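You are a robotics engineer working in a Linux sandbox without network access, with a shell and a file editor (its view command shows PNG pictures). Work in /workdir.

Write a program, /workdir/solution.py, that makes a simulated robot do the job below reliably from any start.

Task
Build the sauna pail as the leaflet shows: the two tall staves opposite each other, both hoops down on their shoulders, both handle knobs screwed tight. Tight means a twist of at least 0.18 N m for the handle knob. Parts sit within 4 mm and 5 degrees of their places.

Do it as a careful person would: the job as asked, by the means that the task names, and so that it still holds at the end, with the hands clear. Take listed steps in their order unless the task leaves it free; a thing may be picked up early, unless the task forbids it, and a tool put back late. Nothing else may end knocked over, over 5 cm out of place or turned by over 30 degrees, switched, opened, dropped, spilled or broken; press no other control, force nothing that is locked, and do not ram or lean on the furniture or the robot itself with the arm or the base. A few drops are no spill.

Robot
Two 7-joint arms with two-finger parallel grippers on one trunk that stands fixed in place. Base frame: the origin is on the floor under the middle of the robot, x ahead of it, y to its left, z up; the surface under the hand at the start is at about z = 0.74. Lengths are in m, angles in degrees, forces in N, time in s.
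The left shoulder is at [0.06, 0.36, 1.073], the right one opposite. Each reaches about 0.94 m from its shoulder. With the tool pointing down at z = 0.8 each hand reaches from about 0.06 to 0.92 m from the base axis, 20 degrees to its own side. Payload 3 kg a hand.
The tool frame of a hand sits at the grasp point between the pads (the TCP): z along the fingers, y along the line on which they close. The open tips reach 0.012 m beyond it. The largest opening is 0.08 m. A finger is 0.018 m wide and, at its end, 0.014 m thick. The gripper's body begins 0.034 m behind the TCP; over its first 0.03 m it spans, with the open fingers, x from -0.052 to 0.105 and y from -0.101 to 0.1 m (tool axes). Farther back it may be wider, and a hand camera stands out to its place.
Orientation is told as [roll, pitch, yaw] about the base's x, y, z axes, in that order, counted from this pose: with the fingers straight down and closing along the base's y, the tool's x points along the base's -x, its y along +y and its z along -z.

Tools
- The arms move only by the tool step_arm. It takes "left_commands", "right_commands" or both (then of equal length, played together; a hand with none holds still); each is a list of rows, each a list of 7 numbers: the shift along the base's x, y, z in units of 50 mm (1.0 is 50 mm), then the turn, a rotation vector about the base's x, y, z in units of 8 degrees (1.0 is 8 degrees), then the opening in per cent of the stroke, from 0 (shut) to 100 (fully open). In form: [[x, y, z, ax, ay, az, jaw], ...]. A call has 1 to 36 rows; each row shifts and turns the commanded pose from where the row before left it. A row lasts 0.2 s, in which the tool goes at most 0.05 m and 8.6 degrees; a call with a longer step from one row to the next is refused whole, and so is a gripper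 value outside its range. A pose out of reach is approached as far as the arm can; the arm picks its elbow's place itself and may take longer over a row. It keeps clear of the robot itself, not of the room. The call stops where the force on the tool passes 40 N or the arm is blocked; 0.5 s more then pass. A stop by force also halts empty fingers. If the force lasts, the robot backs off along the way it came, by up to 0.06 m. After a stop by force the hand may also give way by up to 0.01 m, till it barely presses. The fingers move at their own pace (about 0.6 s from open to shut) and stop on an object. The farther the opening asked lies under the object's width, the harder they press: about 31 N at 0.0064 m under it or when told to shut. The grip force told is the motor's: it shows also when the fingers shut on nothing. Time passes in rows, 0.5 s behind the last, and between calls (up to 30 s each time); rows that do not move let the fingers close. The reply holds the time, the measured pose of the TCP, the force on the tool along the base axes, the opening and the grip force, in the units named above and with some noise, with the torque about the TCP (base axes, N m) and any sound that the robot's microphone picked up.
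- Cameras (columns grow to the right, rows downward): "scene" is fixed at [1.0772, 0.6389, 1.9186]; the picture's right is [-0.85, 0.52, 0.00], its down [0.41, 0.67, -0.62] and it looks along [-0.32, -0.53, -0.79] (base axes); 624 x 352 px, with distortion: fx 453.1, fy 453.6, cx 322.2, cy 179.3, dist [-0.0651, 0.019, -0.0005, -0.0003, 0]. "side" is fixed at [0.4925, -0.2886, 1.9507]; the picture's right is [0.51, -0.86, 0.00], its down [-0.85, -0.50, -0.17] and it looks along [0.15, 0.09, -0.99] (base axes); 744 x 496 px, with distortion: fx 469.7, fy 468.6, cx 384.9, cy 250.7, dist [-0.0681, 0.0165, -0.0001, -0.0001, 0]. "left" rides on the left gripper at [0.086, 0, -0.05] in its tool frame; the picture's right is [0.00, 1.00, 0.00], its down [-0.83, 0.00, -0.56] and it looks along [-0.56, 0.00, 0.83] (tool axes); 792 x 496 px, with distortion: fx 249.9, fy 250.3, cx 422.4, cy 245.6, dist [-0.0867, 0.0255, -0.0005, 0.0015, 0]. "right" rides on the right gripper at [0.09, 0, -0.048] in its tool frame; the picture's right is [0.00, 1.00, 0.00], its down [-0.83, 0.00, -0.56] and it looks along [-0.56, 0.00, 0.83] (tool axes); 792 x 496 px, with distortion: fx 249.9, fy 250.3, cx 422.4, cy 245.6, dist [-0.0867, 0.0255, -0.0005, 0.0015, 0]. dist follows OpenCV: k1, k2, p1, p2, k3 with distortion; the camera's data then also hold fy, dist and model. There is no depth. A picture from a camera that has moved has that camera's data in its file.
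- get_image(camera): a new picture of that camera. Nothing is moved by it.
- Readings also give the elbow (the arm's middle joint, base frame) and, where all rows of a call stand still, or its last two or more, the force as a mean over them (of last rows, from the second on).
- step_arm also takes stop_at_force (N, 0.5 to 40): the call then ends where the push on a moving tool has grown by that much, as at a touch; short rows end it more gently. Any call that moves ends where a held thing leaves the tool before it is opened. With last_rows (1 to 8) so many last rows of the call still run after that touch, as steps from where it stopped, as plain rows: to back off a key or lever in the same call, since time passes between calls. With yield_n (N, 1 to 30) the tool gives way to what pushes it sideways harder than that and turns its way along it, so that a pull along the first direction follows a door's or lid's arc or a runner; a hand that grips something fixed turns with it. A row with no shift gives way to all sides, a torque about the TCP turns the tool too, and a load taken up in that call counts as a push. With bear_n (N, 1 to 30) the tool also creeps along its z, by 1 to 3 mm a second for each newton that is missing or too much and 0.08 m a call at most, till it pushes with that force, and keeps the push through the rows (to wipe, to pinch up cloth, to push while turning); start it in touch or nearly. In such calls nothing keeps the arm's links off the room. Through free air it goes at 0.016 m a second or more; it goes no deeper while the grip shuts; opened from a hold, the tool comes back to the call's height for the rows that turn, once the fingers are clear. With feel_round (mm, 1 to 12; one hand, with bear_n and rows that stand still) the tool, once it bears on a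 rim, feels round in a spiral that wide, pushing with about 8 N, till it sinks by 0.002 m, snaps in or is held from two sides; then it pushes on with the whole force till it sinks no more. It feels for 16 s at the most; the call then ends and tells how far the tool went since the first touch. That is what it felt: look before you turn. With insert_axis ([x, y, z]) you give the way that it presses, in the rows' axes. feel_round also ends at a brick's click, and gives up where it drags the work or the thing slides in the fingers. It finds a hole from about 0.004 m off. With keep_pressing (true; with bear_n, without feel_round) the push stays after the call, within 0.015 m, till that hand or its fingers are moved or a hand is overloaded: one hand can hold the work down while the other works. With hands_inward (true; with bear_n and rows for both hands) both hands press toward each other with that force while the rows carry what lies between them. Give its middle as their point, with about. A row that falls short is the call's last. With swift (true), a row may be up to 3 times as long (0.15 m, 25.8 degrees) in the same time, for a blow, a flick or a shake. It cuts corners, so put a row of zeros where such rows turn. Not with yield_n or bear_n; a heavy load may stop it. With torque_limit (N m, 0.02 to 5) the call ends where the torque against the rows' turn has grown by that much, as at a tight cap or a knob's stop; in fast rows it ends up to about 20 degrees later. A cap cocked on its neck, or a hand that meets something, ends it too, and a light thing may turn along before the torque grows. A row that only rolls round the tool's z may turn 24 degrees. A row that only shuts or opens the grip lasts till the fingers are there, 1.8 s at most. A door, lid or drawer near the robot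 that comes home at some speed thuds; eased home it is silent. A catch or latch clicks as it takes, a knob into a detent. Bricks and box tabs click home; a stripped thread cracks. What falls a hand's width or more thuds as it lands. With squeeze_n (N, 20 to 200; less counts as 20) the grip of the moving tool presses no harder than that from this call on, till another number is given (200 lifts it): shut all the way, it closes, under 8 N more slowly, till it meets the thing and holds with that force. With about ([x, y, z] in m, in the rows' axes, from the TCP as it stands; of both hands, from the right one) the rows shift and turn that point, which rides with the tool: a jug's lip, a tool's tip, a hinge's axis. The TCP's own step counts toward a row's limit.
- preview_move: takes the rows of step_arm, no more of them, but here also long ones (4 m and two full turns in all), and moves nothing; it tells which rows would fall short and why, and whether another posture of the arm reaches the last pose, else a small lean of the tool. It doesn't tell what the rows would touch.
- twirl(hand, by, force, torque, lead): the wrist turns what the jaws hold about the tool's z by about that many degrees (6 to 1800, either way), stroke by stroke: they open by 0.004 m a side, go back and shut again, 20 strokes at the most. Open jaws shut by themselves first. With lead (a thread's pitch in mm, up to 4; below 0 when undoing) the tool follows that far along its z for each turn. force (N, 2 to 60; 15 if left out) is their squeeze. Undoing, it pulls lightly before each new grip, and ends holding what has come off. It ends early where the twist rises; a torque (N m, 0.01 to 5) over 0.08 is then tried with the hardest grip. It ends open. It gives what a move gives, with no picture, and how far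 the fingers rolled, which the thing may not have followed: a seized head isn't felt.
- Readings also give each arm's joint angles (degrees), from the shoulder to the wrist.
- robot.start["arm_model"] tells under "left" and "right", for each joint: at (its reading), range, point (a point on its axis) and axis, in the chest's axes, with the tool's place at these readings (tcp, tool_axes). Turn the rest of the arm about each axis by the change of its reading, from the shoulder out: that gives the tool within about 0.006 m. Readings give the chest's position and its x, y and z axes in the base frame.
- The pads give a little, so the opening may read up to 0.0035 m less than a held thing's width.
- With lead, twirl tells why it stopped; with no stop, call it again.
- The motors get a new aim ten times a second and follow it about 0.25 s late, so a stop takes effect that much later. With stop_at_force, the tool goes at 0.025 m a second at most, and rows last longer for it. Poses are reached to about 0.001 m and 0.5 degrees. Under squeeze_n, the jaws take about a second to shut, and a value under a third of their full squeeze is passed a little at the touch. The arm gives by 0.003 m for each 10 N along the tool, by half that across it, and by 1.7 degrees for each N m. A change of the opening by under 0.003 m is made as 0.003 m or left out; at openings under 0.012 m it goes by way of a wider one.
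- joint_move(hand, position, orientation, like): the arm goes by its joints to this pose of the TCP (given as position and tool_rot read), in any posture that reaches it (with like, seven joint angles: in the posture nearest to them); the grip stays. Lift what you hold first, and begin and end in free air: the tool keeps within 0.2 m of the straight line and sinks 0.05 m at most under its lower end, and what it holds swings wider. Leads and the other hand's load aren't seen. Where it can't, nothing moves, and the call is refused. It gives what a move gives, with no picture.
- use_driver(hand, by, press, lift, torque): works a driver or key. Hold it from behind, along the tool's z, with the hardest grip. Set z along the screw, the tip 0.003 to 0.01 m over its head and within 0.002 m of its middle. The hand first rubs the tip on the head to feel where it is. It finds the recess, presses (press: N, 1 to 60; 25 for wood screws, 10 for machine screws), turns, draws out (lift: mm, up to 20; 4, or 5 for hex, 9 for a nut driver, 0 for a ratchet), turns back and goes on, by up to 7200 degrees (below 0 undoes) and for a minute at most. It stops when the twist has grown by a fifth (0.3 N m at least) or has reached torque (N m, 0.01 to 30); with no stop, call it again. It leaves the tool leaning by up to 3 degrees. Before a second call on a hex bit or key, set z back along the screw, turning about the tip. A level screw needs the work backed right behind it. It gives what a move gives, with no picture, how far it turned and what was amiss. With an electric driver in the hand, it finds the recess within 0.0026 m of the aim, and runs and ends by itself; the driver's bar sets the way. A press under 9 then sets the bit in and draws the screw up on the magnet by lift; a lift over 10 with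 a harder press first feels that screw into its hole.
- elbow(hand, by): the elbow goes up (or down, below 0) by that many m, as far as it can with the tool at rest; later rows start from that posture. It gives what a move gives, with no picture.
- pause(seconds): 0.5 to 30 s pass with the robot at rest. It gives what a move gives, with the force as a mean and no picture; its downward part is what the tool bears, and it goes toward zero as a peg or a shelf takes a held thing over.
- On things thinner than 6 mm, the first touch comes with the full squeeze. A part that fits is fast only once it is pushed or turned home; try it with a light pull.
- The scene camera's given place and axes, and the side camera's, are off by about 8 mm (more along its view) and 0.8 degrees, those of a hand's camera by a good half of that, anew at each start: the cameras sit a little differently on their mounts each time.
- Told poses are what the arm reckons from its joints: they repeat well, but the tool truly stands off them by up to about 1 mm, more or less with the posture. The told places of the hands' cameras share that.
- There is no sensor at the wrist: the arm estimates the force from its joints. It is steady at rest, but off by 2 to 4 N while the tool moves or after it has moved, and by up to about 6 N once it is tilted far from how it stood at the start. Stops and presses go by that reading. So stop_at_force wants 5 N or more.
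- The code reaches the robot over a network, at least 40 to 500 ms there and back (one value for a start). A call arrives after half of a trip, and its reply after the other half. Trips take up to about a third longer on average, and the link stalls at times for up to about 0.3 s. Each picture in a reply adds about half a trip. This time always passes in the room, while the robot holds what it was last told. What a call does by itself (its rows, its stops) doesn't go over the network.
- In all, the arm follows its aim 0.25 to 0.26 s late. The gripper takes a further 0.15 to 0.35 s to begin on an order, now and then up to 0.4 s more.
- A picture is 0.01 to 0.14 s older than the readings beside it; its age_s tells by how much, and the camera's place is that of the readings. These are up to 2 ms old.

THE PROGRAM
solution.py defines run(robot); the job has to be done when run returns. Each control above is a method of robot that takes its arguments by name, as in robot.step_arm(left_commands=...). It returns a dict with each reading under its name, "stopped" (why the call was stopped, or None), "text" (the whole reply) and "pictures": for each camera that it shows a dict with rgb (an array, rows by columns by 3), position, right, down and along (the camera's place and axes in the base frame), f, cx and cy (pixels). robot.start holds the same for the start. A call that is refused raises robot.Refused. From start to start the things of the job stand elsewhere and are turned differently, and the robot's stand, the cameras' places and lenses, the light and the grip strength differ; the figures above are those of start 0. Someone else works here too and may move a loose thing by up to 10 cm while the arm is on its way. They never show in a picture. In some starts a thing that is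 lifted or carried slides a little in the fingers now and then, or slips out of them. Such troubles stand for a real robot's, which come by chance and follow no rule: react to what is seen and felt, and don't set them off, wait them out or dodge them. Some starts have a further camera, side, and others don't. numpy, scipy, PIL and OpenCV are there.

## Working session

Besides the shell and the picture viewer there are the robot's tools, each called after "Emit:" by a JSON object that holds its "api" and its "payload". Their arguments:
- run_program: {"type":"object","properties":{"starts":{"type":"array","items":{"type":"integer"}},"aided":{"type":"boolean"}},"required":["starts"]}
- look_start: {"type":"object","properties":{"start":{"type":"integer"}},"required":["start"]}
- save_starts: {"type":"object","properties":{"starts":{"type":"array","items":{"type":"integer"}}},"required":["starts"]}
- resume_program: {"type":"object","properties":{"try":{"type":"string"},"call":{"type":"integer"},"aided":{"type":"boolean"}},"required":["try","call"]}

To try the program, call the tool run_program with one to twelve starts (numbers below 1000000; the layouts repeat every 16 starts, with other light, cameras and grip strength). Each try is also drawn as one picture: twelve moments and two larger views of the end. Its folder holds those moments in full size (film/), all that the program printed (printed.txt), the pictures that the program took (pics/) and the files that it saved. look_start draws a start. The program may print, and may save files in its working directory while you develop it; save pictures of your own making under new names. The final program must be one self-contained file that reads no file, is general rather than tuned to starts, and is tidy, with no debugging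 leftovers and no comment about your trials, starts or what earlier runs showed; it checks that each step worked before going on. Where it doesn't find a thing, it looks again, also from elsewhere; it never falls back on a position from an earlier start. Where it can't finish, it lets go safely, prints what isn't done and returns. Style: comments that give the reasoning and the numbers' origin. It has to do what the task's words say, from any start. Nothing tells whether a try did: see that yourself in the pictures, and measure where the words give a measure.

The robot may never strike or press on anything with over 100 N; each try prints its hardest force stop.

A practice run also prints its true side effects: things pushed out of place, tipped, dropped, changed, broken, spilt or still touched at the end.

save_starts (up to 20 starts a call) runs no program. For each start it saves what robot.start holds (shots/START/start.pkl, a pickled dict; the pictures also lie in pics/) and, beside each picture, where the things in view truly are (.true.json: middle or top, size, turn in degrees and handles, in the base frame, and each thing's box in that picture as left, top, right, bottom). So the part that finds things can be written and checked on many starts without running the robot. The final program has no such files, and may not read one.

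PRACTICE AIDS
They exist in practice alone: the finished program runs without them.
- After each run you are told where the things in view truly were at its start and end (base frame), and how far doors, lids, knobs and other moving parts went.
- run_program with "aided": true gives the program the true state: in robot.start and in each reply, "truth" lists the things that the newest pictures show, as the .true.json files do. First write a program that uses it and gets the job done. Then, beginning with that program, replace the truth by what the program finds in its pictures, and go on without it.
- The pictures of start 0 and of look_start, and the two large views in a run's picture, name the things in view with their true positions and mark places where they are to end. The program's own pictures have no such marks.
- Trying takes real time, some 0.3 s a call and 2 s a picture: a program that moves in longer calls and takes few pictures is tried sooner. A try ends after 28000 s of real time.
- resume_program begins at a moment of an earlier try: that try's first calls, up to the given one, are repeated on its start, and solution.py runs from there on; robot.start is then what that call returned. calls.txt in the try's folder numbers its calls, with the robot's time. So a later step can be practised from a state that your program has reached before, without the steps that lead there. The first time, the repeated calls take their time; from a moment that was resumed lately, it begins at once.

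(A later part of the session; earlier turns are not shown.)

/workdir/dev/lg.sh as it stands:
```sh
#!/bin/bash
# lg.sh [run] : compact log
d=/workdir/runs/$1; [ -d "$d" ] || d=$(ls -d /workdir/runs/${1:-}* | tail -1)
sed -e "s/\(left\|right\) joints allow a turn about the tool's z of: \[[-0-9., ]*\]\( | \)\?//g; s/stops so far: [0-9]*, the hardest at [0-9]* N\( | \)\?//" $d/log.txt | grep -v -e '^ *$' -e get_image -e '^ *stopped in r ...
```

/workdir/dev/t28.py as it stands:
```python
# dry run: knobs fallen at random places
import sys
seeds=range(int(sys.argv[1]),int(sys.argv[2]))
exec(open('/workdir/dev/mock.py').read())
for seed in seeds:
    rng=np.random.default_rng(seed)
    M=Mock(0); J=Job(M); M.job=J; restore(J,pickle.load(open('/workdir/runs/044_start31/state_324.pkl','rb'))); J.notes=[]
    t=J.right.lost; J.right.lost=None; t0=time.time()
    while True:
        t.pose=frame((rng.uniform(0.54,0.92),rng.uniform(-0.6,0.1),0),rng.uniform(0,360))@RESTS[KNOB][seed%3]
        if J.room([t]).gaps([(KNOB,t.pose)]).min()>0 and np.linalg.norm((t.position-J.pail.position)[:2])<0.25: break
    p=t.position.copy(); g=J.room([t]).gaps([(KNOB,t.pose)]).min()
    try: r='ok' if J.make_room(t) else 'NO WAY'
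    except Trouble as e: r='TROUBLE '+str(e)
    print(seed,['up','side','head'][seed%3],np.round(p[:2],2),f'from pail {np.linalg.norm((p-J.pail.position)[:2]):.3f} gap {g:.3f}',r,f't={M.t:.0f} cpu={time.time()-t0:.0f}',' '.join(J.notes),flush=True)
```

Emit:
{"api": "run_program", "payload": {"starts": [45,46,47,48,49,50,51,52,53,54,55,56]}}

```text
start 45: the program ran to its end; ended at 1703 s after 550 calls; force stops 0; side effects: none; picture: runs/047_start45/film.png
truly, at the start (base frame, m): pail bottom middle [0.76, -0.196, 0.754], turned -71.0 degrees; tall handle stave middle [0.622, 0.256, 0.866], turned 92.0 degrees; short stave middle [0.564, -0.011, 0.819], turned 92.0 degrees; short stave middle [0.562, 0.042, 0.819], turned 92.0 degrees; short stave middle [0.561, 0.095, 0.819], turned 92.0 degrees; short stave middle [0.559, 0.148, 0.819], turned 92.0 degrees; short stave middle [0.558, 0.201, 0.819], turned 92.0 degrees; tall handle stave middle [0.624, 0.203, 0.866], turned 92.0 degrees; short stave middle [0.557, 0.254, 0.819], turned 92.0 degrees; short stave middle [0.63, -0.009, 0.819], turned 92.0 degrees; short stave middle [0.628, 0.044, 0.819], turned 92.0 degrees; short stave middle [0.627, 0.097, 0.819], turned 92.0 degrees; short stave middle [0.625, 0.15, 0.819], turned 92.0 degrees; wide hoop middle [0.89, 0.091, 0.752], turned -115.0 degrees; narrow hoop middle [0.827, -0.496, 0.747], turned -92.0 degrees; pail liner middle [0.627, -0.589, 0.809], turned -83.0 degrees
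truly, at the end (base frame, m): pail bottom middle [0.711, -0.195, 0.754], turned -71.0 degrees; tall handle stave middle [0.766, -0.133, 0.867], turned -44.0 degrees; short stave middle [0.631, -0.222, 0.82], turned 110.0 degrees; short stave middle [0.727, -0.113, 0.82], turned -11.0 degrees; short stave middle [0.628, -0.178, 0.82], turned 78.0 degrees; short stave middle [0.647, -0.14, 0.82], turned 49.0 degrees; short stave middle [0.684, -0.116, 0.82], turned 18.0 degrees; tall handle stave middle [0.655, -0.258, 0.867], turned 136.0 degrees; short stave middle [0.694, -0.278, 0.82], turned 169.0 degrees; short stave middle [0.79, -0.169, 0.82], turned -71.0 degrees; short stave middle [0.773, -0.251, 0.82], turned -132.0 degrees; short stave middle [0.793, -0.212, 0.82], turned -102.0 degrees; short stave middle [0.737, -0.276, 0.82], turned -162.0 degrees; wide hoop middle [0.71, -0.196, 0.81], turned 139.0 degrees; narrow hoop middle [0.71, -0.196, 0.865], turned -41.0 degrees; pail liner middle [0.711, -0.197, 0.837], turned -68.0 degrees
The pail is built.
calls 550 clock 1702.5 cpu 254

start 46: the program ran to its end; ended at 2190 s after 664 calls; force stops 0; side effects: none; picture: runs/047_start46/film.png
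truly, at the start (base frame, m): pail bottom middle [0.724, -0.203, 0.754], turned -98.0 degrees; tall handle stave middle [0.636, 0.268, 0.866], turned 94.0 degrees; short stave middle [0.587, 0.0, 0.819], turned 94.0 degrees; short stave middle [0.583, 0.053, 0.819], turned 94.0 degrees; short stave middle [0.58, 0.105, 0.819], turned 94.0 degrees; short stave middle [0.577, 0.158, 0.819], turned 94.0 degrees; short stave middle [0.573, 0.211, 0.819], turned 94.0 degrees; tall handle stave middle [0.639, 0.215, 0.866], turned 94.0 degrees; short stave middle [0.57, 0.264, 0.819], turned 94.0 degrees; short stave middle [0.653, 0.004, 0.819], turned 94.0 degrees; short stave middle [0.649, 0.057, 0.819], turned 94.0 degrees; short stave middle [0.646, 0.11, 0.819], turned 94.0 degrees; short stave middle [0.642, 0.163, 0.819], turned 94.0 degrees; wide hoop middle [0.889, 0.076, 0.752], turned -93.0 degrees; narrow hoop middle [0.826, -0.444, 0.747], turned -83.0 degrees; pail liner middle [0.629, -0.614, 0.809], turned -93.0 degrees
truly, at the end (base frame, m): pail bottom middle [0.724, -0.205, 0.754], turned -98.0 degrees; tall handle stave middle [0.801, -0.174, 0.867], turned -71.0 degrees; short stave middle [0.807, -0.218, 0.82], turned -98.0 degrees; short stave middle [0.641, -0.193, 0.82], turned 82.0 degrees; short stave middle [0.754, -0.283, 0.82], turned -159.0 degrees; short stave middle [0.711, -0.288, 0.82], turned 171.0 degrees; short stave middle [0.736, -0.121, 0.82], turned -9.0 degrees; tall handle stave middle [0.646, -0.236, 0.867], turned 109.0 degrees; short stave middle [0.776, -0.139, 0.82], turned -40.0 degrees; short stave middle [0.789, -0.257, 0.82], turned -128.0 degrees; short stave middle [0.671, -0.271, 0.82], turned 142.0 degrees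; short stave middle [0.658, -0.152, 0.82], turned 52.0 degrees; short stave middle [0.692, -0.127, 0.82], turned 22.0 degrees; wide hoop middle [0.724, -0.205, 0.81], turned -69.0 degrees; narrow hoop middle [0.723, -0.205, 0.865], turned 112.0 degrees; pail liner middle [0.724, -0.205, 0.837], turned 48.0 degrees
68 the short stave is not in the fingers
91 the short stave has slid in the fingers
101 the short stave is not in the fingers
105 the right arm fell short
304 the left arm does not reach so far
333 the left arm does not reach so far
The pail is built.
calls 664 clock 2190.2 cpu 359

start 47: the program ran to its end; ended at 1595 s after 493 calls; force stops 0; side effects: none; picture: runs/047_start47/film.png
truly, at the start (base frame, m): pail bottom middle [0.729, -0.217, 0.754], turned -90.0 degrees; tall handle stave middle [0.629, 0.23, 0.866], turned 95.0 degrees; short stave middle [0.584, -0.039, 0.819], turned 95.0 degrees; short stave middle [0.58, 0.013, 0.819], turned 95.0 degrees; short stave middle [0.576, 0.066, 0.819], turned 95.0 degrees; short stave middle [0.572, 0.119, 0.819], turned 95.0 degrees; short stave middle [0.567, 0.172, 0.819], turned 95.0 degrees; tall handle stave middle [0.633, 0.177, 0.866], turned 95.0 degrees; short stave middle [0.563, 0.225, 0.819], turned 95.0 degrees; short stave middle [0.65, -0.034, 0.819], turned 95.0 degrees; short stave middle [0.646, 0.019, 0.819], turned 95.0 degrees; short stave middle [0.642, 0.072, 0.819], turned 95.0 degrees; short stave middle [0.637, 0.124, 0.819], turned 95.0 degrees; wide hoop middle [0.857, 0.065, 0.752], turned -122.0 degrees; narrow hoop middle [0.81, -0.45, 0.747], turned -90.0 degrees; pail liner middle [0.623, -0.593, 0.809], turned -79.0 degrees
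truly, at the end (base frame, m): pail bottom middle [0.728, -0.217, 0.754], turned -90.0 degrees; tall handle stave middle [0.656, -0.259, 0.867], turned 118.0 degrees; short stave middle [0.644, -0.217, 0.82], turned 90.0 degrees; short stave middle [0.771, -0.144, 0.82], turned -30.0 degrees; short stave middle [0.655, -0.175, 0.82], turned 60.0 degrees; short stave middle [0.687, -0.145, 0.82], turned 30.0 degrees; short stave middle [0.77, -0.29, 0.82], turned -150.0 degrees; tall handle stave middle [0.801, -0.175, 0.867], turned -62.0 degrees; short stave middle [0.686, -0.29, 0.82], turned 149.0 degrees; short stave middle [0.813, -0.217, 0.82], turned -90.0 degrees; short stave middle [0.728, -0.133, 0.82], turned 0.0 degrees; short stave middle [0.801, -0.259, 0.82], turned -120.0 degrees; short stave middle [0.728, -0.301, 0.82], turned 180.0 degrees; wide hoop middle [0.729, -0.218, 0.81], turned 120.0 degrees; narrow hoop middle [0.728, -0.218, 0.865], turned 120.0 degrees; pail liner middle [0.728, -0.218, 0.837], turned 79.0 degrees
35 the first knob is not where it was
The pail is built.
calls 493 clock 1595.1 cpu 233

start 48: the program ran to its end; ended at 1495 s after 438 calls; force stops 0; side effects: none; picture: runs/047_start48/film.png
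truly, at the start (base frame, m): pail bottom middle [0.74, -0.18, 0.754], turned -86.0 degrees; tall handle stave middle [0.648, 0.231, 0.866], turned 85.0 degrees; short stave middle [0.557, -0.026, 0.819], turned 85.0 degrees; short stave middle [0.562, 0.026, 0.819], turned 85.0 degrees; short stave middle [0.567, 0.079, 0.819], turned 85.0 degrees; short stave middle [0.572, 0.132, 0.819], turned 85.0 degrees; short stave middle [0.577, 0.185, 0.819], turned 85.0 degrees; tall handle stave middle [0.643, 0.178, 0.866], turned 85.0 degrees; short stave middle [0.582, 0.237, 0.819], turned 85.0 degrees; short stave middle [0.623, -0.033, 0.819], turned 85.0 degrees; short stave middle [0.628, 0.02, 0.819], turned 85.0 degrees; short stave middle [0.633, 0.073, 0.819], turned 85.0 degrees; short stave middle [0.638, 0.126, 0.819], turned 85.0 degrees; wide hoop middle [0.805, 0.055, 0.752], turned -88.0 degrees; narrow hoop middle [0.819, -0.458, 0.747], turned -91.0 degrees; pail liner middle [0.632, -0.595, 0.809], turned -89.0 degrees
truly, at the end (base frame, m): pail bottom middle [0.724, -0.198, 0.754], turned -86.0 degrees; tall handle stave middle [0.793, -0.151, 0.867], turned -57.0 degrees; short stave middle [0.808, -0.193, 0.82], turned -86.0 degrees; short stave middle [0.639, -0.203, 0.82], turned 94.0 degrees; short stave middle [0.677, -0.129, 0.82], turned 34.0 degrees; short stave middle [0.718, -0.114, 0.82], turned 4.0 degrees; short stave middle [0.648, -0.161, 0.82], turned 64.0 degrees; tall handle stave middle [0.654, -0.245, 0.867], turned 122.0 degrees; short stave middle [0.686, -0.274, 0.82], turned 154.0 degrees; short stave middle [0.799, -0.235, 0.82], turned -116.0 degrees; short stave middle [0.76, -0.123, 0.82], turned -26.0 degrees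; short stave middle [0.771, -0.268, 0.82], turned -146.0 degrees; short stave middle [0.729, -0.282, 0.82], turned -177.0 degrees; wide hoop middle [0.724, -0.198, 0.81], turned -56.0 degrees; narrow hoop middle [0.723, -0.198, 0.865], turned 124.0 degrees; pail liner middle [0.724, -0.198, 0.837], turned 75.0 degrees
The pail is built.
calls 438 clock 1494.6 cpu 198

start 49: the program ran to its end; ended at 1559 s after 537 calls; force stops 0; side effects: none; picture: runs/047_start49/film.png
truly, at the start (base frame, m): pail bottom middle [0.726, -0.207, 0.754], turned -79.0 degrees; tall handle stave middle [0.619, 0.243, 0.866], turned 93.0 degrees; short stave middle [0.569, -0.026, 0.819], turned 93.0 degrees; short stave middle [0.566, 0.027, 0.819], turned 93.0 degrees; short stave middle [0.562, 0.08, 0.819], turned 93.0 degrees; short stave middle [0.559, 0.133, 0.819], turned 93.0 degrees; short stave middle [0.556, 0.186, 0.819], turned 93.0 degrees; tall handle stave middle [0.622, 0.19, 0.866], turned 93.0 degrees; short stave middle [0.553, 0.239, 0.819], turned 93.0 degrees; short stave middle [0.635, -0.022, 0.819], turned 93.0 degrees; short stave middle [0.631, 0.031, 0.819], turned 93.0 degrees; short stave middle [0.628, 0.084, 0.819], turned 93.0 degrees; short stave middle [0.625, 0.137, 0.819], turned 93.0 degrees; wide hoop middle [0.866, 0.105, 0.752], turned -55.0 degrees; narrow hoop middle [0.81, -0.45, 0.747], turned -90.0 degrees; pail liner middle [0.631, -0.617, 0.809], turned -85.0 degrees
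truly, at the end (base frame, m): pail bottom middle [0.727, -0.207, 0.754], turned -78.0 degrees; tall handle stave middle [0.665, -0.263, 0.867], turned 130.0 degrees; short stave middle [0.645, -0.224, 0.82], turned 102.0 degrees; short stave middle [0.753, -0.127, 0.82], turned -18.0 degrees; short stave middle [0.647, -0.181, 0.82], turned 72.0 degrees; short stave middle [0.671, -0.144, 0.82], turned 42.0 degrees; short stave middle [0.784, -0.27, 0.82], turned -138.0 degrees; tall handle stave middle [0.789, -0.151, 0.867], turned -48.0 degrees; short stave middle [0.701, -0.287, 0.82], turned 161.0 degrees; short stave middle [0.81, -0.189, 0.82], turned -78.0 degrees; short stave middle [0.71, -0.125, 0.82], turned 12.0 degrees; short stave middle [0.745, -0.289, 0.82], turned -168.0 degrees; short stave middle [0.807, -0.233, 0.82], turned -108.0 degrees; wide hoop middle [0.726, -0.207, 0.81], turned -48.0 degrees; narrow hoop middle [0.727, -0.207, 0.865], turned -50.0 degrees; pail liner middle [0.727, -0.207, 0.837], turned -82.0 degrees
The pail is built.
calls 537 clock 1558.7 cpu 235

start 50: the program ran to its end; ended at 1655 s after 575 calls; force stops 0; side effects: none; picture: runs/047_start50/film.png
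truly, at the start (base frame, m): pail bottom middle [0.735, -0.194, 0.754], turned -89.0 degrees; tall handle stave middle [0.66, 0.213, 0.866], turned 88.0 degrees; short stave middle [0.583, -0.049, 0.819], turned 88.0 degrees; short stave middle [0.586, 0.004, 0.819], turned 88.0 degrees; short stave middle [0.588, 0.057, 0.819], turned 88.0 degrees; short stave middle [0.59, 0.11, 0.819], turned 88.0 degrees; short stave middle [0.592, 0.163, 0.819], turned 88.0 degrees; tall handle stave middle [0.658, 0.16, 0.866], turned 88.0 degrees; short stave middle [0.594, 0.216, 0.819], turned 88.0 degrees; short stave middle [0.649, -0.051, 0.819], turned 88.0 degrees; short stave middle [0.652, 0.002, 0.819], turned 88.0 degrees; short stave middle [0.654, 0.054, 0.819], turned 88.0 degrees; short stave middle [0.656, 0.107, 0.819], turned 88.0 degrees; wide hoop middle [0.809, 0.05, 0.752], turned -88.0 degrees; narrow hoop middle [0.82, -0.444, 0.747], turned -85.0 degrees; pail liner middle [0.616, -0.571, 0.809], turned -93.0 degrees
truly, at the end (base frame, m): pail bottom middle [0.713, -0.194, 0.754], turned -89.0 degrees; tall handle stave middle [0.641, -0.237, 0.867], turned 119.0 degrees; short stave middle [0.629, -0.195, 0.82], turned 92.0 degrees; short stave middle [0.672, -0.268, 0.82], turned 151.0 degrees; short stave middle [0.787, -0.234, 0.82], turned -119.0 degrees; short stave middle [0.67, -0.122, 0.82], turned 31.0 degrees; short stave middle [0.754, -0.121, 0.82], turned -29.0 degrees; tall handle stave middle [0.785, -0.151, 0.867], turned -61.0 degrees; short stave middle [0.712, -0.11, 0.82], turned 1.0 degrees; short stave middle [0.797, -0.193, 0.82], turned -88.0 degrees; short stave middle [0.64, -0.153, 0.82], turned 61.0 degrees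; short stave middle [0.756, -0.267, 0.82], turned -149.0 degrees; short stave middle [0.714, -0.278, 0.82], turned -179.0 degrees; wide hoop middle [0.712, -0.195, 0.81], turned -59.0 degrees; narrow hoop middle [0.712, -0.194, 0.865], turned 121.0 degrees; pail liner middle [0.713, -0.195, 0.837], turned -151.0 degrees
237 the wide hoop is not where it was
The pail is built.
calls 575 clock 1654.5 cpu 230

start 51: the program ran to its end; ended at 1623 s after 446 calls; force stops 0; side effects: none; picture: runs/047_start51/film.png
truly, at the start (base frame, m): pail bottom middle [0.736, -0.2, 0.754], turned -91.0 degrees; tall handle stave middle [0.637, 0.224, 0.866], turned 86.0 degrees; short stave middle [0.554, -0.036, 0.819], turned 86.0 degrees; short stave middle [0.558, 0.017, 0.819], turned 86.0 degrees; short stave middle [0.561, 0.07, 0.819], turned 86.0 degrees; short stave middle [0.564, 0.123, 0.819], turned 86.0 degrees; short stave middle [0.568, 0.175, 0.819], turned 86.0 degrees; tall handle stave middle [0.633, 0.171, 0.866], turned 86.0 degrees; short stave middle [0.571, 0.228, 0.819], turned 86.0 degrees; short stave middle [0.62, -0.04, 0.819], turned 86.0 degrees; short stave middle [0.623, 0.013, 0.819], turned 86.0 degrees; short stave middle [0.627, 0.065, 0.819], turned 86.0 degrees; short stave middle [0.63, 0.118, 0.819], turned 86.0 degrees; wide hoop middle [0.858, 0.074, 0.752], turned -58.0 degrees; narrow hoop middle [0.81, -0.431, 0.747], turned -91.0 degrees; pail liner middle [0.62, -0.566, 0.809], turned -83.0 degrees
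truly, at the end (base frame, m): pail bottom middle [0.713, -0.201, 0.754], turned -91.0 degrees; tall handle stave middle [0.64, -0.241, 0.867], turned 117.0 degrees; short stave middle [0.797, -0.203, 0.82], turned -90.0 degrees; short stave middle [0.629, -0.199, 0.82], turned 89.0 degrees; short stave middle [0.754, -0.274, 0.82], turned -151.0 degrees; short stave middle [0.711, -0.285, 0.82], turned 179.0 degrees; short stave middle [0.673, -0.127, 0.82], turned 29.0 degrees; tall handle stave middle [0.786, -0.16, 0.867], turned -63.0 degrees; short stave middle [0.757, -0.129, 0.82], turned -32.0 degrees; short stave middle [0.785, -0.244, 0.82], turned -121.0 degrees; short stave middle [0.669, -0.272, 0.82], turned 149.0 degrees; short stave middle [0.715, -0.116, 0.82], turned -1.0 degrees; short stave middle [0.641, -0.157, 0.82], turned 58.0 degrees; wide hoop middle [0.713, -0.201, 0.81], turned -61.0 degrees; narrow hoop middle [0.712, -0.201, 0.865], turned 119.0 degrees; pail liner middle [0.713, -0.201, 0.837], turned 38.0 degrees
314 the handle bar is not where it was
The pail is built.
calls 446 clock 1623.2 cpu 214

start 52: the program ran to its end; ended at 1608 s after 522 calls; force stops 0; side effects: none; picture: runs/047_start52/film.png
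truly, at the start (base frame, m): pail bottom middle [0.782, -0.209, 0.754], turned -74.0 degrees; tall handle stave middle [0.664, 0.233, 0.866], turned 89.0 degrees; short stave middle [0.595, -0.032, 0.819], turned 89.0 degrees; short stave middle [0.596, 0.021, 0.819], turned 89.0 degrees; short stave middle [0.596, 0.074, 0.819], turned 89.0 degrees; short stave middle [0.597, 0.127, 0.819], turned 89.0 degrees; short stave middle [0.598, 0.18, 0.819], turned 89.0 degrees; tall handle stave middle [0.664, 0.18, 0.866], turned 89.0 degrees; short stave middle [0.598, 0.233, 0.819], turned 89.0 degrees; short stave middle [0.661, -0.032, 0.819], turned 89.0 degrees; short stave middle [0.662, 0.021, 0.819], turned 89.0 degrees; short stave middle [0.662, 0.074, 0.819], turned 89.0 degrees; short stave middle [0.663, 0.127, 0.819], turned 89.0 degrees; wide hoop middle [0.808, 0.086, 0.752], turned -95.0 degrees; narrow hoop middle [0.825, -0.454, 0.747], turned -91.0 degrees; pail liner middle [0.619, -0.553, 0.809], turned -85.0 degrees
truly, at the end (base frame, m): pail bottom middle [0.729, -0.222, 0.754], turned -74.0 degrees; tall handle stave middle [0.648, -0.245, 0.867], turned 103.0 degrees; short stave middle [0.648, -0.201, 0.82], turned 77.0 degrees; short stave middle [0.788, -0.162, 0.82], turned -45.0 degrees; short stave middle [0.669, -0.163, 0.82], turned 46.0 degrees; short stave middle [0.707, -0.141, 0.82], turned 16.0 degrees; short stave middle [0.75, -0.14, 0.82], turned -14.0 degrees; tall handle stave middle [0.81, -0.2, 0.867], turned -77.0 degrees; short stave middle [0.671, -0.283, 0.82], turned 136.0 degrees; short stave middle [0.811, -0.243, 0.82], turned -104.0 degrees; short stave middle [0.79, -0.281, 0.82], turned -134.0 degrees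; short stave middle [0.752, -0.303, 0.82], turned -164.0 degrees; short stave middle [0.709, -0.304, 0.82], turned 166.0 degrees; wide hoop middle [0.729, -0.222, 0.81], turned -74.0 degrees; narrow hoop middle [0.728, -0.223, 0.865], turned 105.0 degrees; pail liner middle [0.729, -0.222, 0.837], turned -122.0 degrees
The pail is built.
calls 522 clock 1608.0 cpu 206

start 53: the program ran to its end; ended at 1489 s after 456 calls; force stops 0; side effects: none; picture: runs/047_start53/film.png
truly, at the start (base frame, m): pail bottom middle [0.775, -0.219, 0.754], turned -87.0 degrees; tall handle stave middle [0.659, 0.257, 0.866], turned 84.0 degrees; short stave middle [0.566, 0.001, 0.819], turned 84.0 degrees; short stave middle [0.571, 0.054, 0.819], turned 84.0 degrees; short stave middle [0.577, 0.106, 0.819], turned 84.0 degrees; short stave middle [0.583, 0.159, 0.819], turned 84.0 degrees; short stave middle [0.588, 0.212, 0.819], turned 84.0 degrees; tall handle stave middle [0.654, 0.205, 0.866], turned 84.0 degrees; short stave middle [0.594, 0.264, 0.819], turned 84.0 degrees; short stave middle [0.631, -0.006, 0.819], turned 84.0 degrees; short stave middle [0.637, 0.047, 0.819], turned 84.0 degrees; short stave middle [0.643, 0.099, 0.819], turned 84.0 degrees; short stave middle [0.648, 0.152, 0.819], turned 84.0 degrees; wide hoop middle [0.853, 0.038, 0.752], turned -92.0 degrees; narrow hoop middle [0.817, -0.462, 0.747], turned -89.0 degrees; pail liner middle [0.634, -0.552, 0.809], turned -92.0 degrees
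truly, at the end (base frame, m): pail bottom middle [0.716, -0.219, 0.754], turned -87.0 degrees; tall handle stave middle [0.645, -0.264, 0.867], turned 120.0 degrees; short stave middle [0.8, -0.215, 0.82], turned -87.0 degrees; short stave middle [0.632, -0.222, 0.82], turned 93.0 degrees; short stave middle [0.641, -0.18, 0.82], turned 63.0 degrees; short stave middle [0.67, -0.148, 0.82], turned 32.0 degrees; short stave middle [0.711, -0.135, 0.82], turned 2.0 degrees; tall handle stave middle [0.786, -0.174, 0.867], turned -59.0 degrees; short stave middle [0.677, -0.294, 0.82], turned 152.0 degrees; short stave middle [0.754, -0.144, 0.82], turned -28.0 degrees; short stave middle [0.791, -0.257, 0.82], turned -117.0 degrees; short stave middle [0.761, -0.29, 0.82], turned -147.0 degrees; short stave middle [0.719, -0.303, 0.82], turned -177.0 degrees; wide hoop middle [0.715, -0.219, 0.81], turned -59.0 degrees; narrow hoop middle [0.716, -0.218, 0.865], turned -57.0 degrees; pail liner middle [0.715, -0.219, 0.837], turned -92.0 degrees
The pail is built.
calls 456 clock 1488.7 cpu 231

start 54: the program ran to its end; ended at 1666 s after 453 calls; force stops 0; side effects: none; picture: runs/047_start54/film.png
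truly, at the start (base frame, m): pail bottom middle [0.73, -0.187, 0.754], turned -97.0 degrees; tall handle stave middle [0.638, 0.249, 0.866], turned 94.0 degrees; short stave middle [0.592, -0.02, 0.819], turned 94.0 degrees; short stave middle [0.588, 0.033, 0.819], turned 94.0 degrees; short stave middle [0.584, 0.085, 0.819], turned 94.0 degrees; short stave middle [0.58, 0.138, 0.819], turned 94.0 degrees; short stave middle [0.576, 0.191, 0.819], turned 94.0 degrees; tall handle stave middle [0.642, 0.196, 0.866], turned 94.0 degrees; short stave middle [0.572, 0.244, 0.819], turned 94.0 degrees; short stave middle [0.658, -0.015, 0.819], turned 94.0 degrees; short stave middle [0.654, 0.038, 0.819], turned 94.0 degrees; short stave middle [0.65, 0.091, 0.819], turned 94.0 degrees; short stave middle [0.646, 0.143, 0.819], turned 94.0 degrees; wide hoop middle [0.898, 0.094, 0.752], turned -84.0 degrees; narrow hoop middle [0.81, -0.467, 0.747], turned -90.0 degrees; pail liner middle [0.627, -0.584, 0.809], turned -85.0 degrees
truly, at the end (base frame, m): pail bottom middle [0.708, -0.187, 0.754], turned -98.0 degrees; tall handle stave middle [0.657, -0.253, 0.867], turned 140.0 degrees; short stave middle [0.63, -0.218, 0.82], turned 112.0 degrees; short stave middle [0.72, -0.104, 0.82], turned -8.0 degrees; short stave middle [0.625, -0.175, 0.82], turned 82.0 degrees; short stave middle [0.642, -0.135, 0.82], turned 52.0 degrees; short stave middle [0.677, -0.109, 0.82], turned 22.0 degrees; tall handle stave middle [0.759, -0.121, 0.867], turned -39.0 degrees; short stave middle [0.697, -0.271, 0.82], turned 172.0 degrees; short stave middle [0.786, -0.156, 0.82], turned -68.0 degrees; short stave middle [0.774, -0.239, 0.82], turned -128.0 degrees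; short stave middle [0.792, -0.199, 0.82], turned -98.0 degrees; short stave middle [0.74, -0.265, 0.82], turned -158.0 degrees; wide hoop middle [0.707, -0.187, 0.81], turned -38.0 degrees; narrow hoop middle [0.708, -0.187, 0.865], turned 143.0 degrees; pail liner middle [0.708, -0.188, 0.837], turned 148.0 degrees
The pail is built.
calls 453 clock 1665.4 cpu 244

start 55: the program ran to its end; ended at 1793 s after 609 calls; force stops 0; side effects: none; picture: runs/047_start55/film.png
truly, at the start (base frame, m): pail bottom middle [0.775, -0.186, 0.754], turned -76.0 degrees; tall handle stave middle [0.656, 0.252, 0.866], turned 86.0 degrees; short stave middle [0.574, -0.009, 0.819], turned 86.0 degrees; short stave middle [0.577, 0.044, 0.819], turned 86.0 degrees; short stave middle [0.58, 0.097, 0.819], turned 86.0 degrees; short stave middle [0.584, 0.15, 0.819], turned 86.0 degrees; short stave middle [0.587, 0.203, 0.819], turned 86.0 degrees; tall handle stave middle [0.653, 0.199, 0.866], turned 86.0 degrees; short stave middle [0.59, 0.256, 0.819], turned 86.0 degrees; short stave middle [0.64, -0.013, 0.819], turned 86.0 degrees; short stave middle [0.643, 0.04, 0.819], turned 86.0 degrees; short stave middle [0.646, 0.093, 0.819], turned 86.0 degrees; short stave middle [0.65, 0.146, 0.819], turned 86.0 degrees; wide hoop middle [0.853, 0.084, 0.752], turned -106.0 degrees; narrow hoop middle [0.816, -0.454, 0.747], turned -100.0 degrees; pail liner middle [0.613, -0.55, 0.809], turned -86.0 degrees
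truly, at the end (base frame, m): pail bottom middle [0.716, -0.198, 0.754], turned -75.0 degrees; tall handle stave middle [0.658, -0.257, 0.867], turned 133.0 degrees; short stave middle [0.636, -0.22, 0.82], turned 105.0 degrees; short stave middle [0.776, -0.258, 0.82], turned -135.0 degrees; short stave middle [0.635, -0.177, 0.82], turned 75.0 degrees; short stave middle [0.657, -0.139, 0.82], turned 45.0 degrees; short stave middle [0.694, -0.117, 0.82], turned 15.0 degrees; tall handle stave middle [0.775, -0.139, 0.867], turned -47.0 degrees; short stave middle [0.695, -0.279, 0.82], turned 165.0 degrees; short stave middle [0.797, -0.177, 0.82], turned -75.0 degrees; short stave middle [0.738, -0.117, 0.82], turned -15.0 degrees; short stave middle [0.797, -0.22, 0.82], turned -105.0 degrees; short stave middle [0.738, -0.279, 0.82], turned -165.0 degrees; wide hoop middle [0.716, -0.199, 0.81], turned -44.0 degrees; narrow hoop middle [0.716, -0.199, 0.865], turned -46.0 degrees; pail liner middle [0.718, -0.198, 0.837], turned -149.0 degrees
The pail is built.
calls 609 clock 1792.5 cpu 232

start 56: the program ran to its end; ended at 1718 s after 480 calls; force stops 0; side effects: none; picture: runs/047_start56/film.png
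truly, at the start (base frame, m): pail bottom middle [0.779, -0.203, 0.754], turned -87.0 degrees; tall handle stave middle [0.624, 0.218, 0.866], turned 98.0 degrees; short stave middle [0.595, -0.054, 0.819], turned 98.0 degrees; short stave middle [0.588, -0.001, 0.819], turned 98.0 degrees; short stave middle [0.581, 0.051, 0.819], turned 98.0 degrees; short stave middle [0.573, 0.104, 0.819], turned 98.0 degrees; short stave middle [0.566, 0.156, 0.819], turned 98.0 degrees; tall handle stave middle [0.631, 0.165, 0.866], turned 98.0 degrees; short stave middle [0.559, 0.209, 0.819], turned 98.0 degrees; short stave middle [0.661, -0.045, 0.819], turned 98.0 degrees; short stave middle [0.653, 0.008, 0.819], turned 98.0 degrees; short stave middle [0.646, 0.06, 0.819], turned 98.0 degrees; short stave middle [0.639, 0.113, 0.819], turned 98.0 degrees; wide hoop middle [0.85, 0.069, 0.752], turned -52.0 degrees; narrow hoop middle [0.81, -0.45, 0.747], turned -90.0 degrees; pail liner middle [0.633, -0.607, 0.809], turned -95.0 degrees
truly, at the end (base frame, m): pail bottom middle [0.717, -0.203, 0.754], turned -87.0 degrees; tall handle stave middle [0.648, -0.249, 0.867], turned 121.0 degrees; short stave middle [0.633, -0.208, 0.82], turned 94.0 degrees; short stave middle [0.755, -0.128, 0.82], turned -27.0 degrees; short stave middle [0.713, -0.12, 0.82], turned 3.0 degrees; short stave middle [0.642, -0.165, 0.82], turned 63.0 degrees; short stave middle [0.672, -0.133, 0.82], turned 33.0 degrees; tall handle stave middle [0.787, -0.157, 0.867], turned -58.0 degrees; short stave middle [0.68, -0.279, 0.82], turned 152.0 degrees; short stave middle [0.802, -0.198, 0.82], turned -87.0 degrees; short stave middle [0.793, -0.24, 0.82], turned -117.0 degrees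; short stave middle [0.723, -0.287, 0.82], turned -176.0 degrees; short stave middle [0.764, -0.274, 0.82], turned -146.0 degrees; wide hoop middle [0.717, -0.204, 0.81], turned -57.0 degrees; narrow hoop middle [0.717, -0.203, 0.865], turned 123.0 degrees; pail liner middle [0.718, -0.203, 0.837], turned 21.0 degrees
The pail is built.
calls 480 clock 1718.3 cpu 205
```

```bash
cd /workdir && cp -r dev/src dev/src_v7_run047 && cp solution.py dev/solution_047.py; cat /tmp/t28.txt | cut -c1-200; cat dev/ev.sh; for k in $(seq 45 56); do echo "== $k: $(grep -E '> stroke' runs/047_start$k/log.txt | awk '{printf "%s ", $3}') | $(grep -E '> knob seen' runs/047_start$k/log.txt | sed 's/.*knob seen//' | awk -F']' '{printf "%s] ", $1}')"; done; ls runs/047_start45 | grep -v -E '^(look|state)_' ; ls runs/047_start45/film
```

```text
0 up [ 0.78 -0.41] from pail 0.201 gap 0.030 ok t=15 cpu=2 move first knob(r,4cm,0,lean-15)
1 side [ 0.9  -0.38] from pail 0.237 gap 0.030 NO WAY t=0 cpu=0 
2 head [ 0.64 -0.39] from pail 0.195 gap 0.030 ok t=30 cpu=15 move first knob(r,8cm,-90,lean-35)
3 up [ 0.58 -0.33] from pail 0.182 gap 0.030 ok t=0 cpu=0 
4 side [ 0.9  -0.24] from pail 0.171 gap 0.030 NO WAY t=0 cpu=1 
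5 head [ 0.85 -0.03] from pail 0.217 gap 0.030 NO WAY t=0 cpu=1 
6 up [ 0.74 -0.36] from pail 0.143 gap 0.030 ok t=15 cpu=4 move first knob(r,8cm,0,lean-30)
7 side [ 0.63 -0.39] from pail 0.201 gap 0.030 ok t=48 cpu=660 move first knob(r,13cm,-150,lean35) move first knob(r,2cm,90,lean55)
8 head [ 0.71 -0.34] from pail 0.124 gap 0.005 NO WAY t=0 cpu=3 
9 up [ 0.87 -0.4 ] from pail 0.230 gap 0.030 ok t=29 cpu=6 move first knob(r,7cm,0,lean35)
10 side [ 0.6  -0.24] from pail 0.134 gap 0.024 NO WAY t=0 cpu=1106 
11 head [ 0.59 -0.25] from pail 0.144 gap 0.030 NO WAY t=0 cpu=4 
12 up [ 0.61 -0.36] from pail 0.183 gap 0.030 ok t=0 cpu=1 
13 side [ 0.57 -0.29] from pail 0.175 gap 0.030 NO WAY t=0 cpu=5 
14 head [ 0.86 -0.35] from pail 0.181 gap 0.030 ok t=30 cpu=84 move first knob(r,10cm,120,lean55)
15 up [ 0.8  -0.03] from pail 0.203 gap 0.030 ok t=25 cpu=10 move first knob(l,6cm,0,lean-30)
#!/bin/bash
# ev.sh run : key events only
/workdir/dev/lg.sh $1 | grep -e 'STATE' -e TROUBLE -e 'search' -e FAILED -e DREW -e 'stop=' -e GAVE -e EXC -e SLID -e heard -e "PICK.*tilt [1-9][0-9]" | grep -v -e 'TOUCH' -e 'STATE.*next_stave' | cut -c1-${2:-170}
== 45: 0.13 0.07 0.16 0.37 0.03 0.09 0.11 0.06 0.04 0.22 0.29  |  0.96 [-3.  -0.5  1.5]  0.93 [-2.  -0.4  2. ]  0.92 [-0.9 -0.3  2.8]  0.89 [-0.5 -0.1  1.6] 
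== 46: 0.13 0.1 0.1 0.17 0.34 0.15 0.13 -0.12 0.22 0.24 0.29  |  0.93 [-1.3  0.1  1.6]  0.92 [-1.5 -0.1  1.5]  0.91 [-1.2  0.2  1.9]  0.94 [-0.1  0.3  2.4] 
== 47: 0.05 -0.01 0.19 0.23 0.28 0.08 0.13 0.05 -0.07 0.12 0.22 0.26  |  0.93 [1.1 0.4 0.7]  0.95 [0.5 0.7 1.1]  0.93 [-2.2  0.6  1.6]  0.93 [-2.1  0.2  1.5] 
== 48: 0.22 0.06 0.27 0.19 0.04 0.18 0.24 0.33  |  0.94 [-0.6 -0.7  1.4]  0.94 [-1.3 -1.   2. ]  0.9 [-0.9 -0.7  1.4]  0.92 [-0.6 -0.8  1.6] 
== 49: 0.22 0.21 0.15 0.17 0.24 0.29 0.06 0.07 0.1 0.17 0.13 0.03 0.24 0.3  |  0.94 [-2.3  1.2  1. ]  0.94 [-1.8  0.8  1.6]  0.89 [-1.8  0.1  2.2]  0.93 [-1.6 -1.   1.3] 
== 50: 0.2 0.14 -0.04 0.25 0.14 0.14 0.03 0.2 0.25  |  0.95 [-0.2  0.8  0.7]  0.95 [-0.2  0.   1.2]  0.9 [-1.  -0.3  1.6]  0.92 [-0.7 -0.5  0.6] 
== 51: 0.14 0.15 0.04 0.21 0.31 0.14 0.17 0.1 0.07 0.28  |  0.92 [-1.4 -0.5  1.3]  0.95 [-0.9 -0.2  1.3]  0.86 [-0.7 -0.1  1.5]  0.93 [-0.2 -0.4  1.2] 
== 52: 0.09 -0.09 0.17 0.23 0.33 0.11 -0.07 0.2 0.24 0.32  |  0.91 [-1.3 -0.5  2. ]  0.87 [-1.2 -0.7  1.6]  0.92 [0.5 0.3 1.3]  0.9 [0.2 1.3 1.8] 
== 53: 0.13 0.16 0.02 0.25 0.17 0.15 0.0 0.2 0.27  |  0.93 [-0.4 -0.1  0.8]  0.92 [-0.6 -0.1  0.7]  0.89 [-0.8 -0.9  0.9]  0.92 [-0.9 -0.8  0.8] 
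== 54: 0.16 0.2 0.18 0.02 0.21 0.48 0.04 0.08 0.11 0.17 0.12 0.09 0.26  |  0.87 [-0.6 -1.   0.7]  0.93 [-1.1 -0.9  1.3]  0.92 [-0.8 -1.5  1.8]  0.9 [-0.8 -0.7  1.5] 
== 55: 0.21 0.22 0.06 0.22 0.36 0.08 0.09 0.1 0.11 0.08 -0.01 0.14 0.21 0.26  |  0.96 [-1.6  0.9  1.3]  0.95 [-0.8  0.3  1.8]  0.89 [-2.9  1.3  2.5]  0.95 [-1.5 -0.1  2. ] 
== 56: 0.17 0.27 0.16 0.24 0.27  |  0.95 [-1.9 -1.4  1.5]  0.94 [-1.6 -0.7  0.9]  0.88 [-0.7 -1.1  1. ]  0.92 [-0.4 -1.   1. ] 
calls.txt
film
film.png
log.txt
pics
printed.txt
solution.py
00_0s.png
01_74s.png
02_127s.png
03_192s.png
04_289s.png
05_409s.png
06_510s.png
07_704s.png
08_975s.png
09_1228s.png
10_1435s.png
11_1703s.png
```

```bash
cd /workdir && pkill -f t28.py; for k in 48 50; do echo "=== $k"; awk '/twirl/{f=1} f' runs/047_start$k/log.txt | grep -E '^#|stroke|twirl|    ' | grep -v get_image | sed -E 's/ (step_arm|right|left)//g; s/q=\[.*\]//; s/stop=None//; s/\{\}//' | head -34 | cut -c1-230; done
```

```text
=== 48
#349 t=1042.2 twirl rows=0 {'by': 1800, 'force': 15, 'torque': 0.12, 'lead': 1.0} p=[0.7909, -0.1531, 0.998] r=[-0.6, -0.6, -96.4] F=[0.6, 1.3, 1.0] M=[-0.12, 0.09, -0.09] w=0.0456 g=0.1  
    fingers rolled: 850.0 | strokes: 6
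#350 t=1114.2 twirl rows=0 {'by': 1800, 'force': 15, 'torque': 0.12, 'lead': 1.0} p=[0.7899, -0.1524, 0.9964] r=[-0.2, -0.3, -86.6] F=[-0.6, 1.3, 1.7] M=[-0.06, -0.14, 0.19] w=0.0456 g=0.1  
    fingers rolled: 890.0 | strokes: 6
#351 t=1165.4 twirl rows=0 {'by': 1800, 'force': 15, 'torque': 0.12, 'lead': 1.0} p=[0.7898, -0.1529, 0.9957] r=[0.3, 0.4, 76.3] F=[-0.7, 1.2, 1.2] M=[0.04, -0.08, 0.04] w=0.0456 g=0.0  stop=the twist at the wrist rose to the torq
    fingers rolled: 430.0 | strokes: 5 | stopped: the twist at the wrist rose to the torque asked for
#352 t=1167.0 rows=2  p=[0.7898, -0.1529, 0.9957] r=[0.3, 0.4, 76.3] F=[-0.7, 1.3, 1.2] M=[0.03, -0.09, 0.06] w=0.0429 g=0.1  
    joints allow a turn about the tool's z of: [190.0, -160.0]
#353 t=1168.9 rows=6  p=[0.7899, -0.1532, 1.011] r=[0.3, 0.4, 76.3] F=[-0.1, 1.5, 0.0] M=[-0.17, 0.0, 0.0] w=0.0429 g=0.1  
    joints allow a turn about the tool's z of: [190.0, -160.0]
#355 t=1172.2 rows=7  p=[0.7881, -0.1526, 1.0244] r=[0.1, 0.2, 87.7] F=[0.4, -0.3, 0.4] M=[-0.01, 0.04, -0.12] w=0.0429 g=0.1  
    joints allow a turn about the tool's z of: [200.0, -150.0]
#356 t=1173.9 rows=5  p=[0.79, -0.1543, 1.0087] r=[-0.2, -0.2, 88.2] F=[-1.9, 0.2, 1.5] M=[0.18, -0.19, -0.03] w=0.0429 g=0.1  
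    joints allow a turn about the tool's z of: [200.0, -150.0]
#357 t=1175.6 rows=5  p=[0.7903, -0.1538, 0.9949] r=[0.1, 0.2, 87.7] F=[-2.2, 0.4, 2.4] M=[-0.02, -0.27, 0.06] w=0.0429 g=0.0  
    joints allow a turn about the tool's z of: [200.0, -150.0]
#358 t=1177.1 rows=2  p=[0.7904, -0.1539, 0.9949] r=[0.1, 0.2, 87.7] F=[-2.5, 0.5, 2.2] M=[-0.02, -0.29, 0.05] w=0.0293 g=42.8  
    joints allow a turn about the tool's z of: [200.0, -150.0]
#359 t=1178.6 rows=4  p=[0.79, -0.1531, 0.9947] r=[0.0, 0.3, 82.5] F=[-1.8, -0.9, 5.9] M=[0.23, -0.03, 0.17] w=0.0293 g=43.5  
    joints allow a turn about the tool's z of: [190.0, -160.0]
#360 t=1180.5 rows=2  p=[0.7899, -0.153, 0.9947] r=[0.0, 0.3, 82.7] F=[-1.3, -0.3, 1.2] M=[0.14, -0.2, -0.05] w=0.0441 g=0.1  
    joints allow a turn about the tool's z of: [190.0, -160.0]
  > stroke 0.22
#361 t=1181.4 rows=1  p=[0.7898, -0.1529, 0.9947] r=[0.0, 0.3, 82.2] F=[-1.1, 0.0, 1.2] M=[0.04, -0.26, -0.08] w=0.0441 g=0.0  
    joints allow a turn about the tool's z of: [190.0, -160.0]
#362 t=1183.4 rows=2  p=[0.7899, -0.1532, 0.9954] r=[0.1, 0.1, 82.0] F=[-1.6, 0.1, 3.3] M=[0.11, -0.3, 0.03] w=0.0293 g=43.3  
    joints allow a turn about the tool's z of: [190.0, -160.0]
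#363 t=1184.9 rows=4  p=[0.7901, -0.1533, 0.9949] r=[0.2, -0.1, 76.2] F=[-1.3, 0.7, 6.6] M=[0.04, 0.07, 0.14] w=0.0289 g=43.1  
    joints allow a turn about the tool's z of: [190.0, -160.0]
#364 t=1186.8 rows=2  p=[0.7899, -0.1534, 0.9949] r=[0.2, 0.0, 76.1] F=[0.0, 0.5, 0.8] M=[0.04, -0.02, 0.08] w=0.0437 g=0.1  
    joints allow a turn about the tool's z of: [190.0, -160.0]
  > stroke 0.06
#365 t=1187.7 rows=1  p=[0.7899, -0.1534, 0.9949] r=[0.2, 0.0, 76.1] F=[0.0, 0.6, 0.8] M=[0.03, -0.01, 0.08] w=0.0437 g=0.1  
    joints allow a turn about the tool's z of: [190.0, -160.0]
=== 50
#378 t=1101.2 twirl rows=0 {'by': 1800, 'force': 15, 'torque': 0.12, 'lead': 1.0} p=[0.781, -0.1525, 0.9954] r=[-0.4, -0.4, -99.1] F=[-3.3, 0.2, -3.3] M=[0.05, -0.24, -0.05] w=0.0456 g=0.1  
    fingers rolled: 1030.0 | strokes: 7
#379 t=1170.1 twirl rows=0 {'by': 1800, 'force': 15, 'torque': 0.12, 'lead': 1.0} p=[0.7816, -0.1513, 0.9921] r=[-0.6, 0.2, -89.4] F=[-2.8, 1.3, -2.9] M=[-0.06, -0.21, -0.01] w=0.0456 g=0.1  
    fingers rolled: 890.0 | strokes: 6
#380 t=1207.3 twirl rows=0 {'by': 1800, 'force': 15, 'torque': 0.12, 'lead': 1.0} p=[0.7813, -0.1516, 0.9911] r=[0.4, 0.2, 85.9] F=[-2.8, -0.1, -1.2] M=[0.0, -0.17, 0.02] w=0.0465 g=0.1  stop=the twist at the wrist rose to the tor
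    fingers rolled: 210.0 | strokes: 4 | stopped: the twist at the wrist rose to the torque asked for
#381 t=1208.8 rows=2  p=[0.7813, -0.1516, 0.9911] r=[0.4, 0.2, 85.9] F=[-2.7, 0.0, -1.2] M=[-0.02, -0.16, 0.01] w=0.0434 g=0.0  
    joints allow a turn about the tool's z of: [200.0, -150.0]
#382 t=1210.8 rows=7  p=[0.781, -0.1522, 1.0062] r=[0.4, 0.2, 85.9] F=[-0.6, -0.8, -3.4] M=[0.05, 0.12, -0.02] w=0.0434 g=0.1  
    joints allow a turn about the tool's z of: [200.0, -150.0]
#384 t=1213.3 rows=3  p=[0.7819, -0.1525, 1.0069] r=[0.2, -0.2, 90.5] F=[-0.1, 2.3, -4.8] M=[-0.21, 0.06, -0.11] w=0.0434 g=0.1  
    joints allow a turn about the tool's z of: [200.0, -150.0]
#385 t=1215.1 rows=6  p=[0.7803, -0.1542, 0.9915] r=[0.0, 0.0, 90.8] F=[-2.8, 1.0, -1.6] M=[-0.07, -0.19, -0.12] w=0.0434 g=0.0  
    joints allow a turn about the tool's z of: [200.0, -150.0]
#386 t=1216.5 rows=2  p=[0.7802, -0.1539, 0.9917] r=[0.0, 0.0, 90.8] F=[-2.1, 0.8, -0.5] M=[-0.04, -0.12, -0.13] w=0.0295 g=25.9  
    joints allow a turn about the tool's z of: [200.0, -150.0]
#387 t=1217.9 rows=4  p=[0.7804, -0.1539, 0.9917] r=[0.0, 0.0, 85.2] F=[-3.6, 0.8, 3.3] M=[0.07, -0.07, 0.26] w=0.0295 g=25.9  
    joints allow a turn about the tool's z of: [200.0, -150.0]
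#388 t=1219.7 rows=2  p=[0.7804, -0.154, 0.9917] r=[0.0, 0.0, 85.4] F=[-2.7, 0.7, -1.5] M=[0.06, -0.15, 0.06] w=0.0434 g=0.0  
    joints allow a turn about the tool's z of: [200.0, -150.0]
  > stroke 0.2
#389 t=1220.6 rows=1  p=[0.7804, -0.154, 0.9916] r=[0.0, 0.0, 84.9] F=[-2.4, 1.1, -1.6] M=[0.07, -0.17, 0.13] w=0.0434 g=0.0  
    joints allow a turn about the tool's z of: [200.0, -150.0]
#390 t=1222.5 rows=2  p=[0.7804, -0.1539, 0.9917] r=[-0.1, 0.0, 84.9] F=[-2.4, 1.1, -1.6] M=[0.07, -0.17, 0.13] w=0.0295 g=26.3  
    joints allow a turn about the tool's z of: [200.0, -150.0]
#391 t=1224.0 rows=4  p=[0.7806, -0.1537, 0.9913] r=[-0.2, -0.1, 79.0] F=[-2.1, 0.1, 1.8] M=[-0.15, 0.09, 0.07] w=0.0295 g=25.4  
    joints allow a turn about the tool's z of: [190.0, -160.0]
#392 t=1225.8 rows=2  p=[0.7805, -0.1537, 0.9914] r=[-0.2, -0.1, 79.1] F=[-1.1, 0.7, -2.4] M=[-0.13, 0.01, -0.07] w=0.0443 g=0.0  
    joints allow a turn about the tool's z of: [190.0, -160.0]
  > stroke 0.14
#393 t=1226.6 rows=1  p=[0.7805, -0.1537, 0.9914] r=[-0.2, -0.1, 79.1] F=[-1.1, 0.8, -2.4] M=[-0.13, 0.0, -0.07] w=0.0443 g=0.0  
    joints allow a turn about the tool's z of: [190.0, -160.0]
#394 t=1228.2 rows=2  p=[0.7806, -0.1537, 0.9912] r=[-0.2, -0.1, 78.7] F=[-0.9, 1.5, -1.4] M=[-0.3, 0.04, -0.07] w=0.0295 g=26.2  
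    joints allow a turn about the tool's z of: [190.0, -160.0]
```

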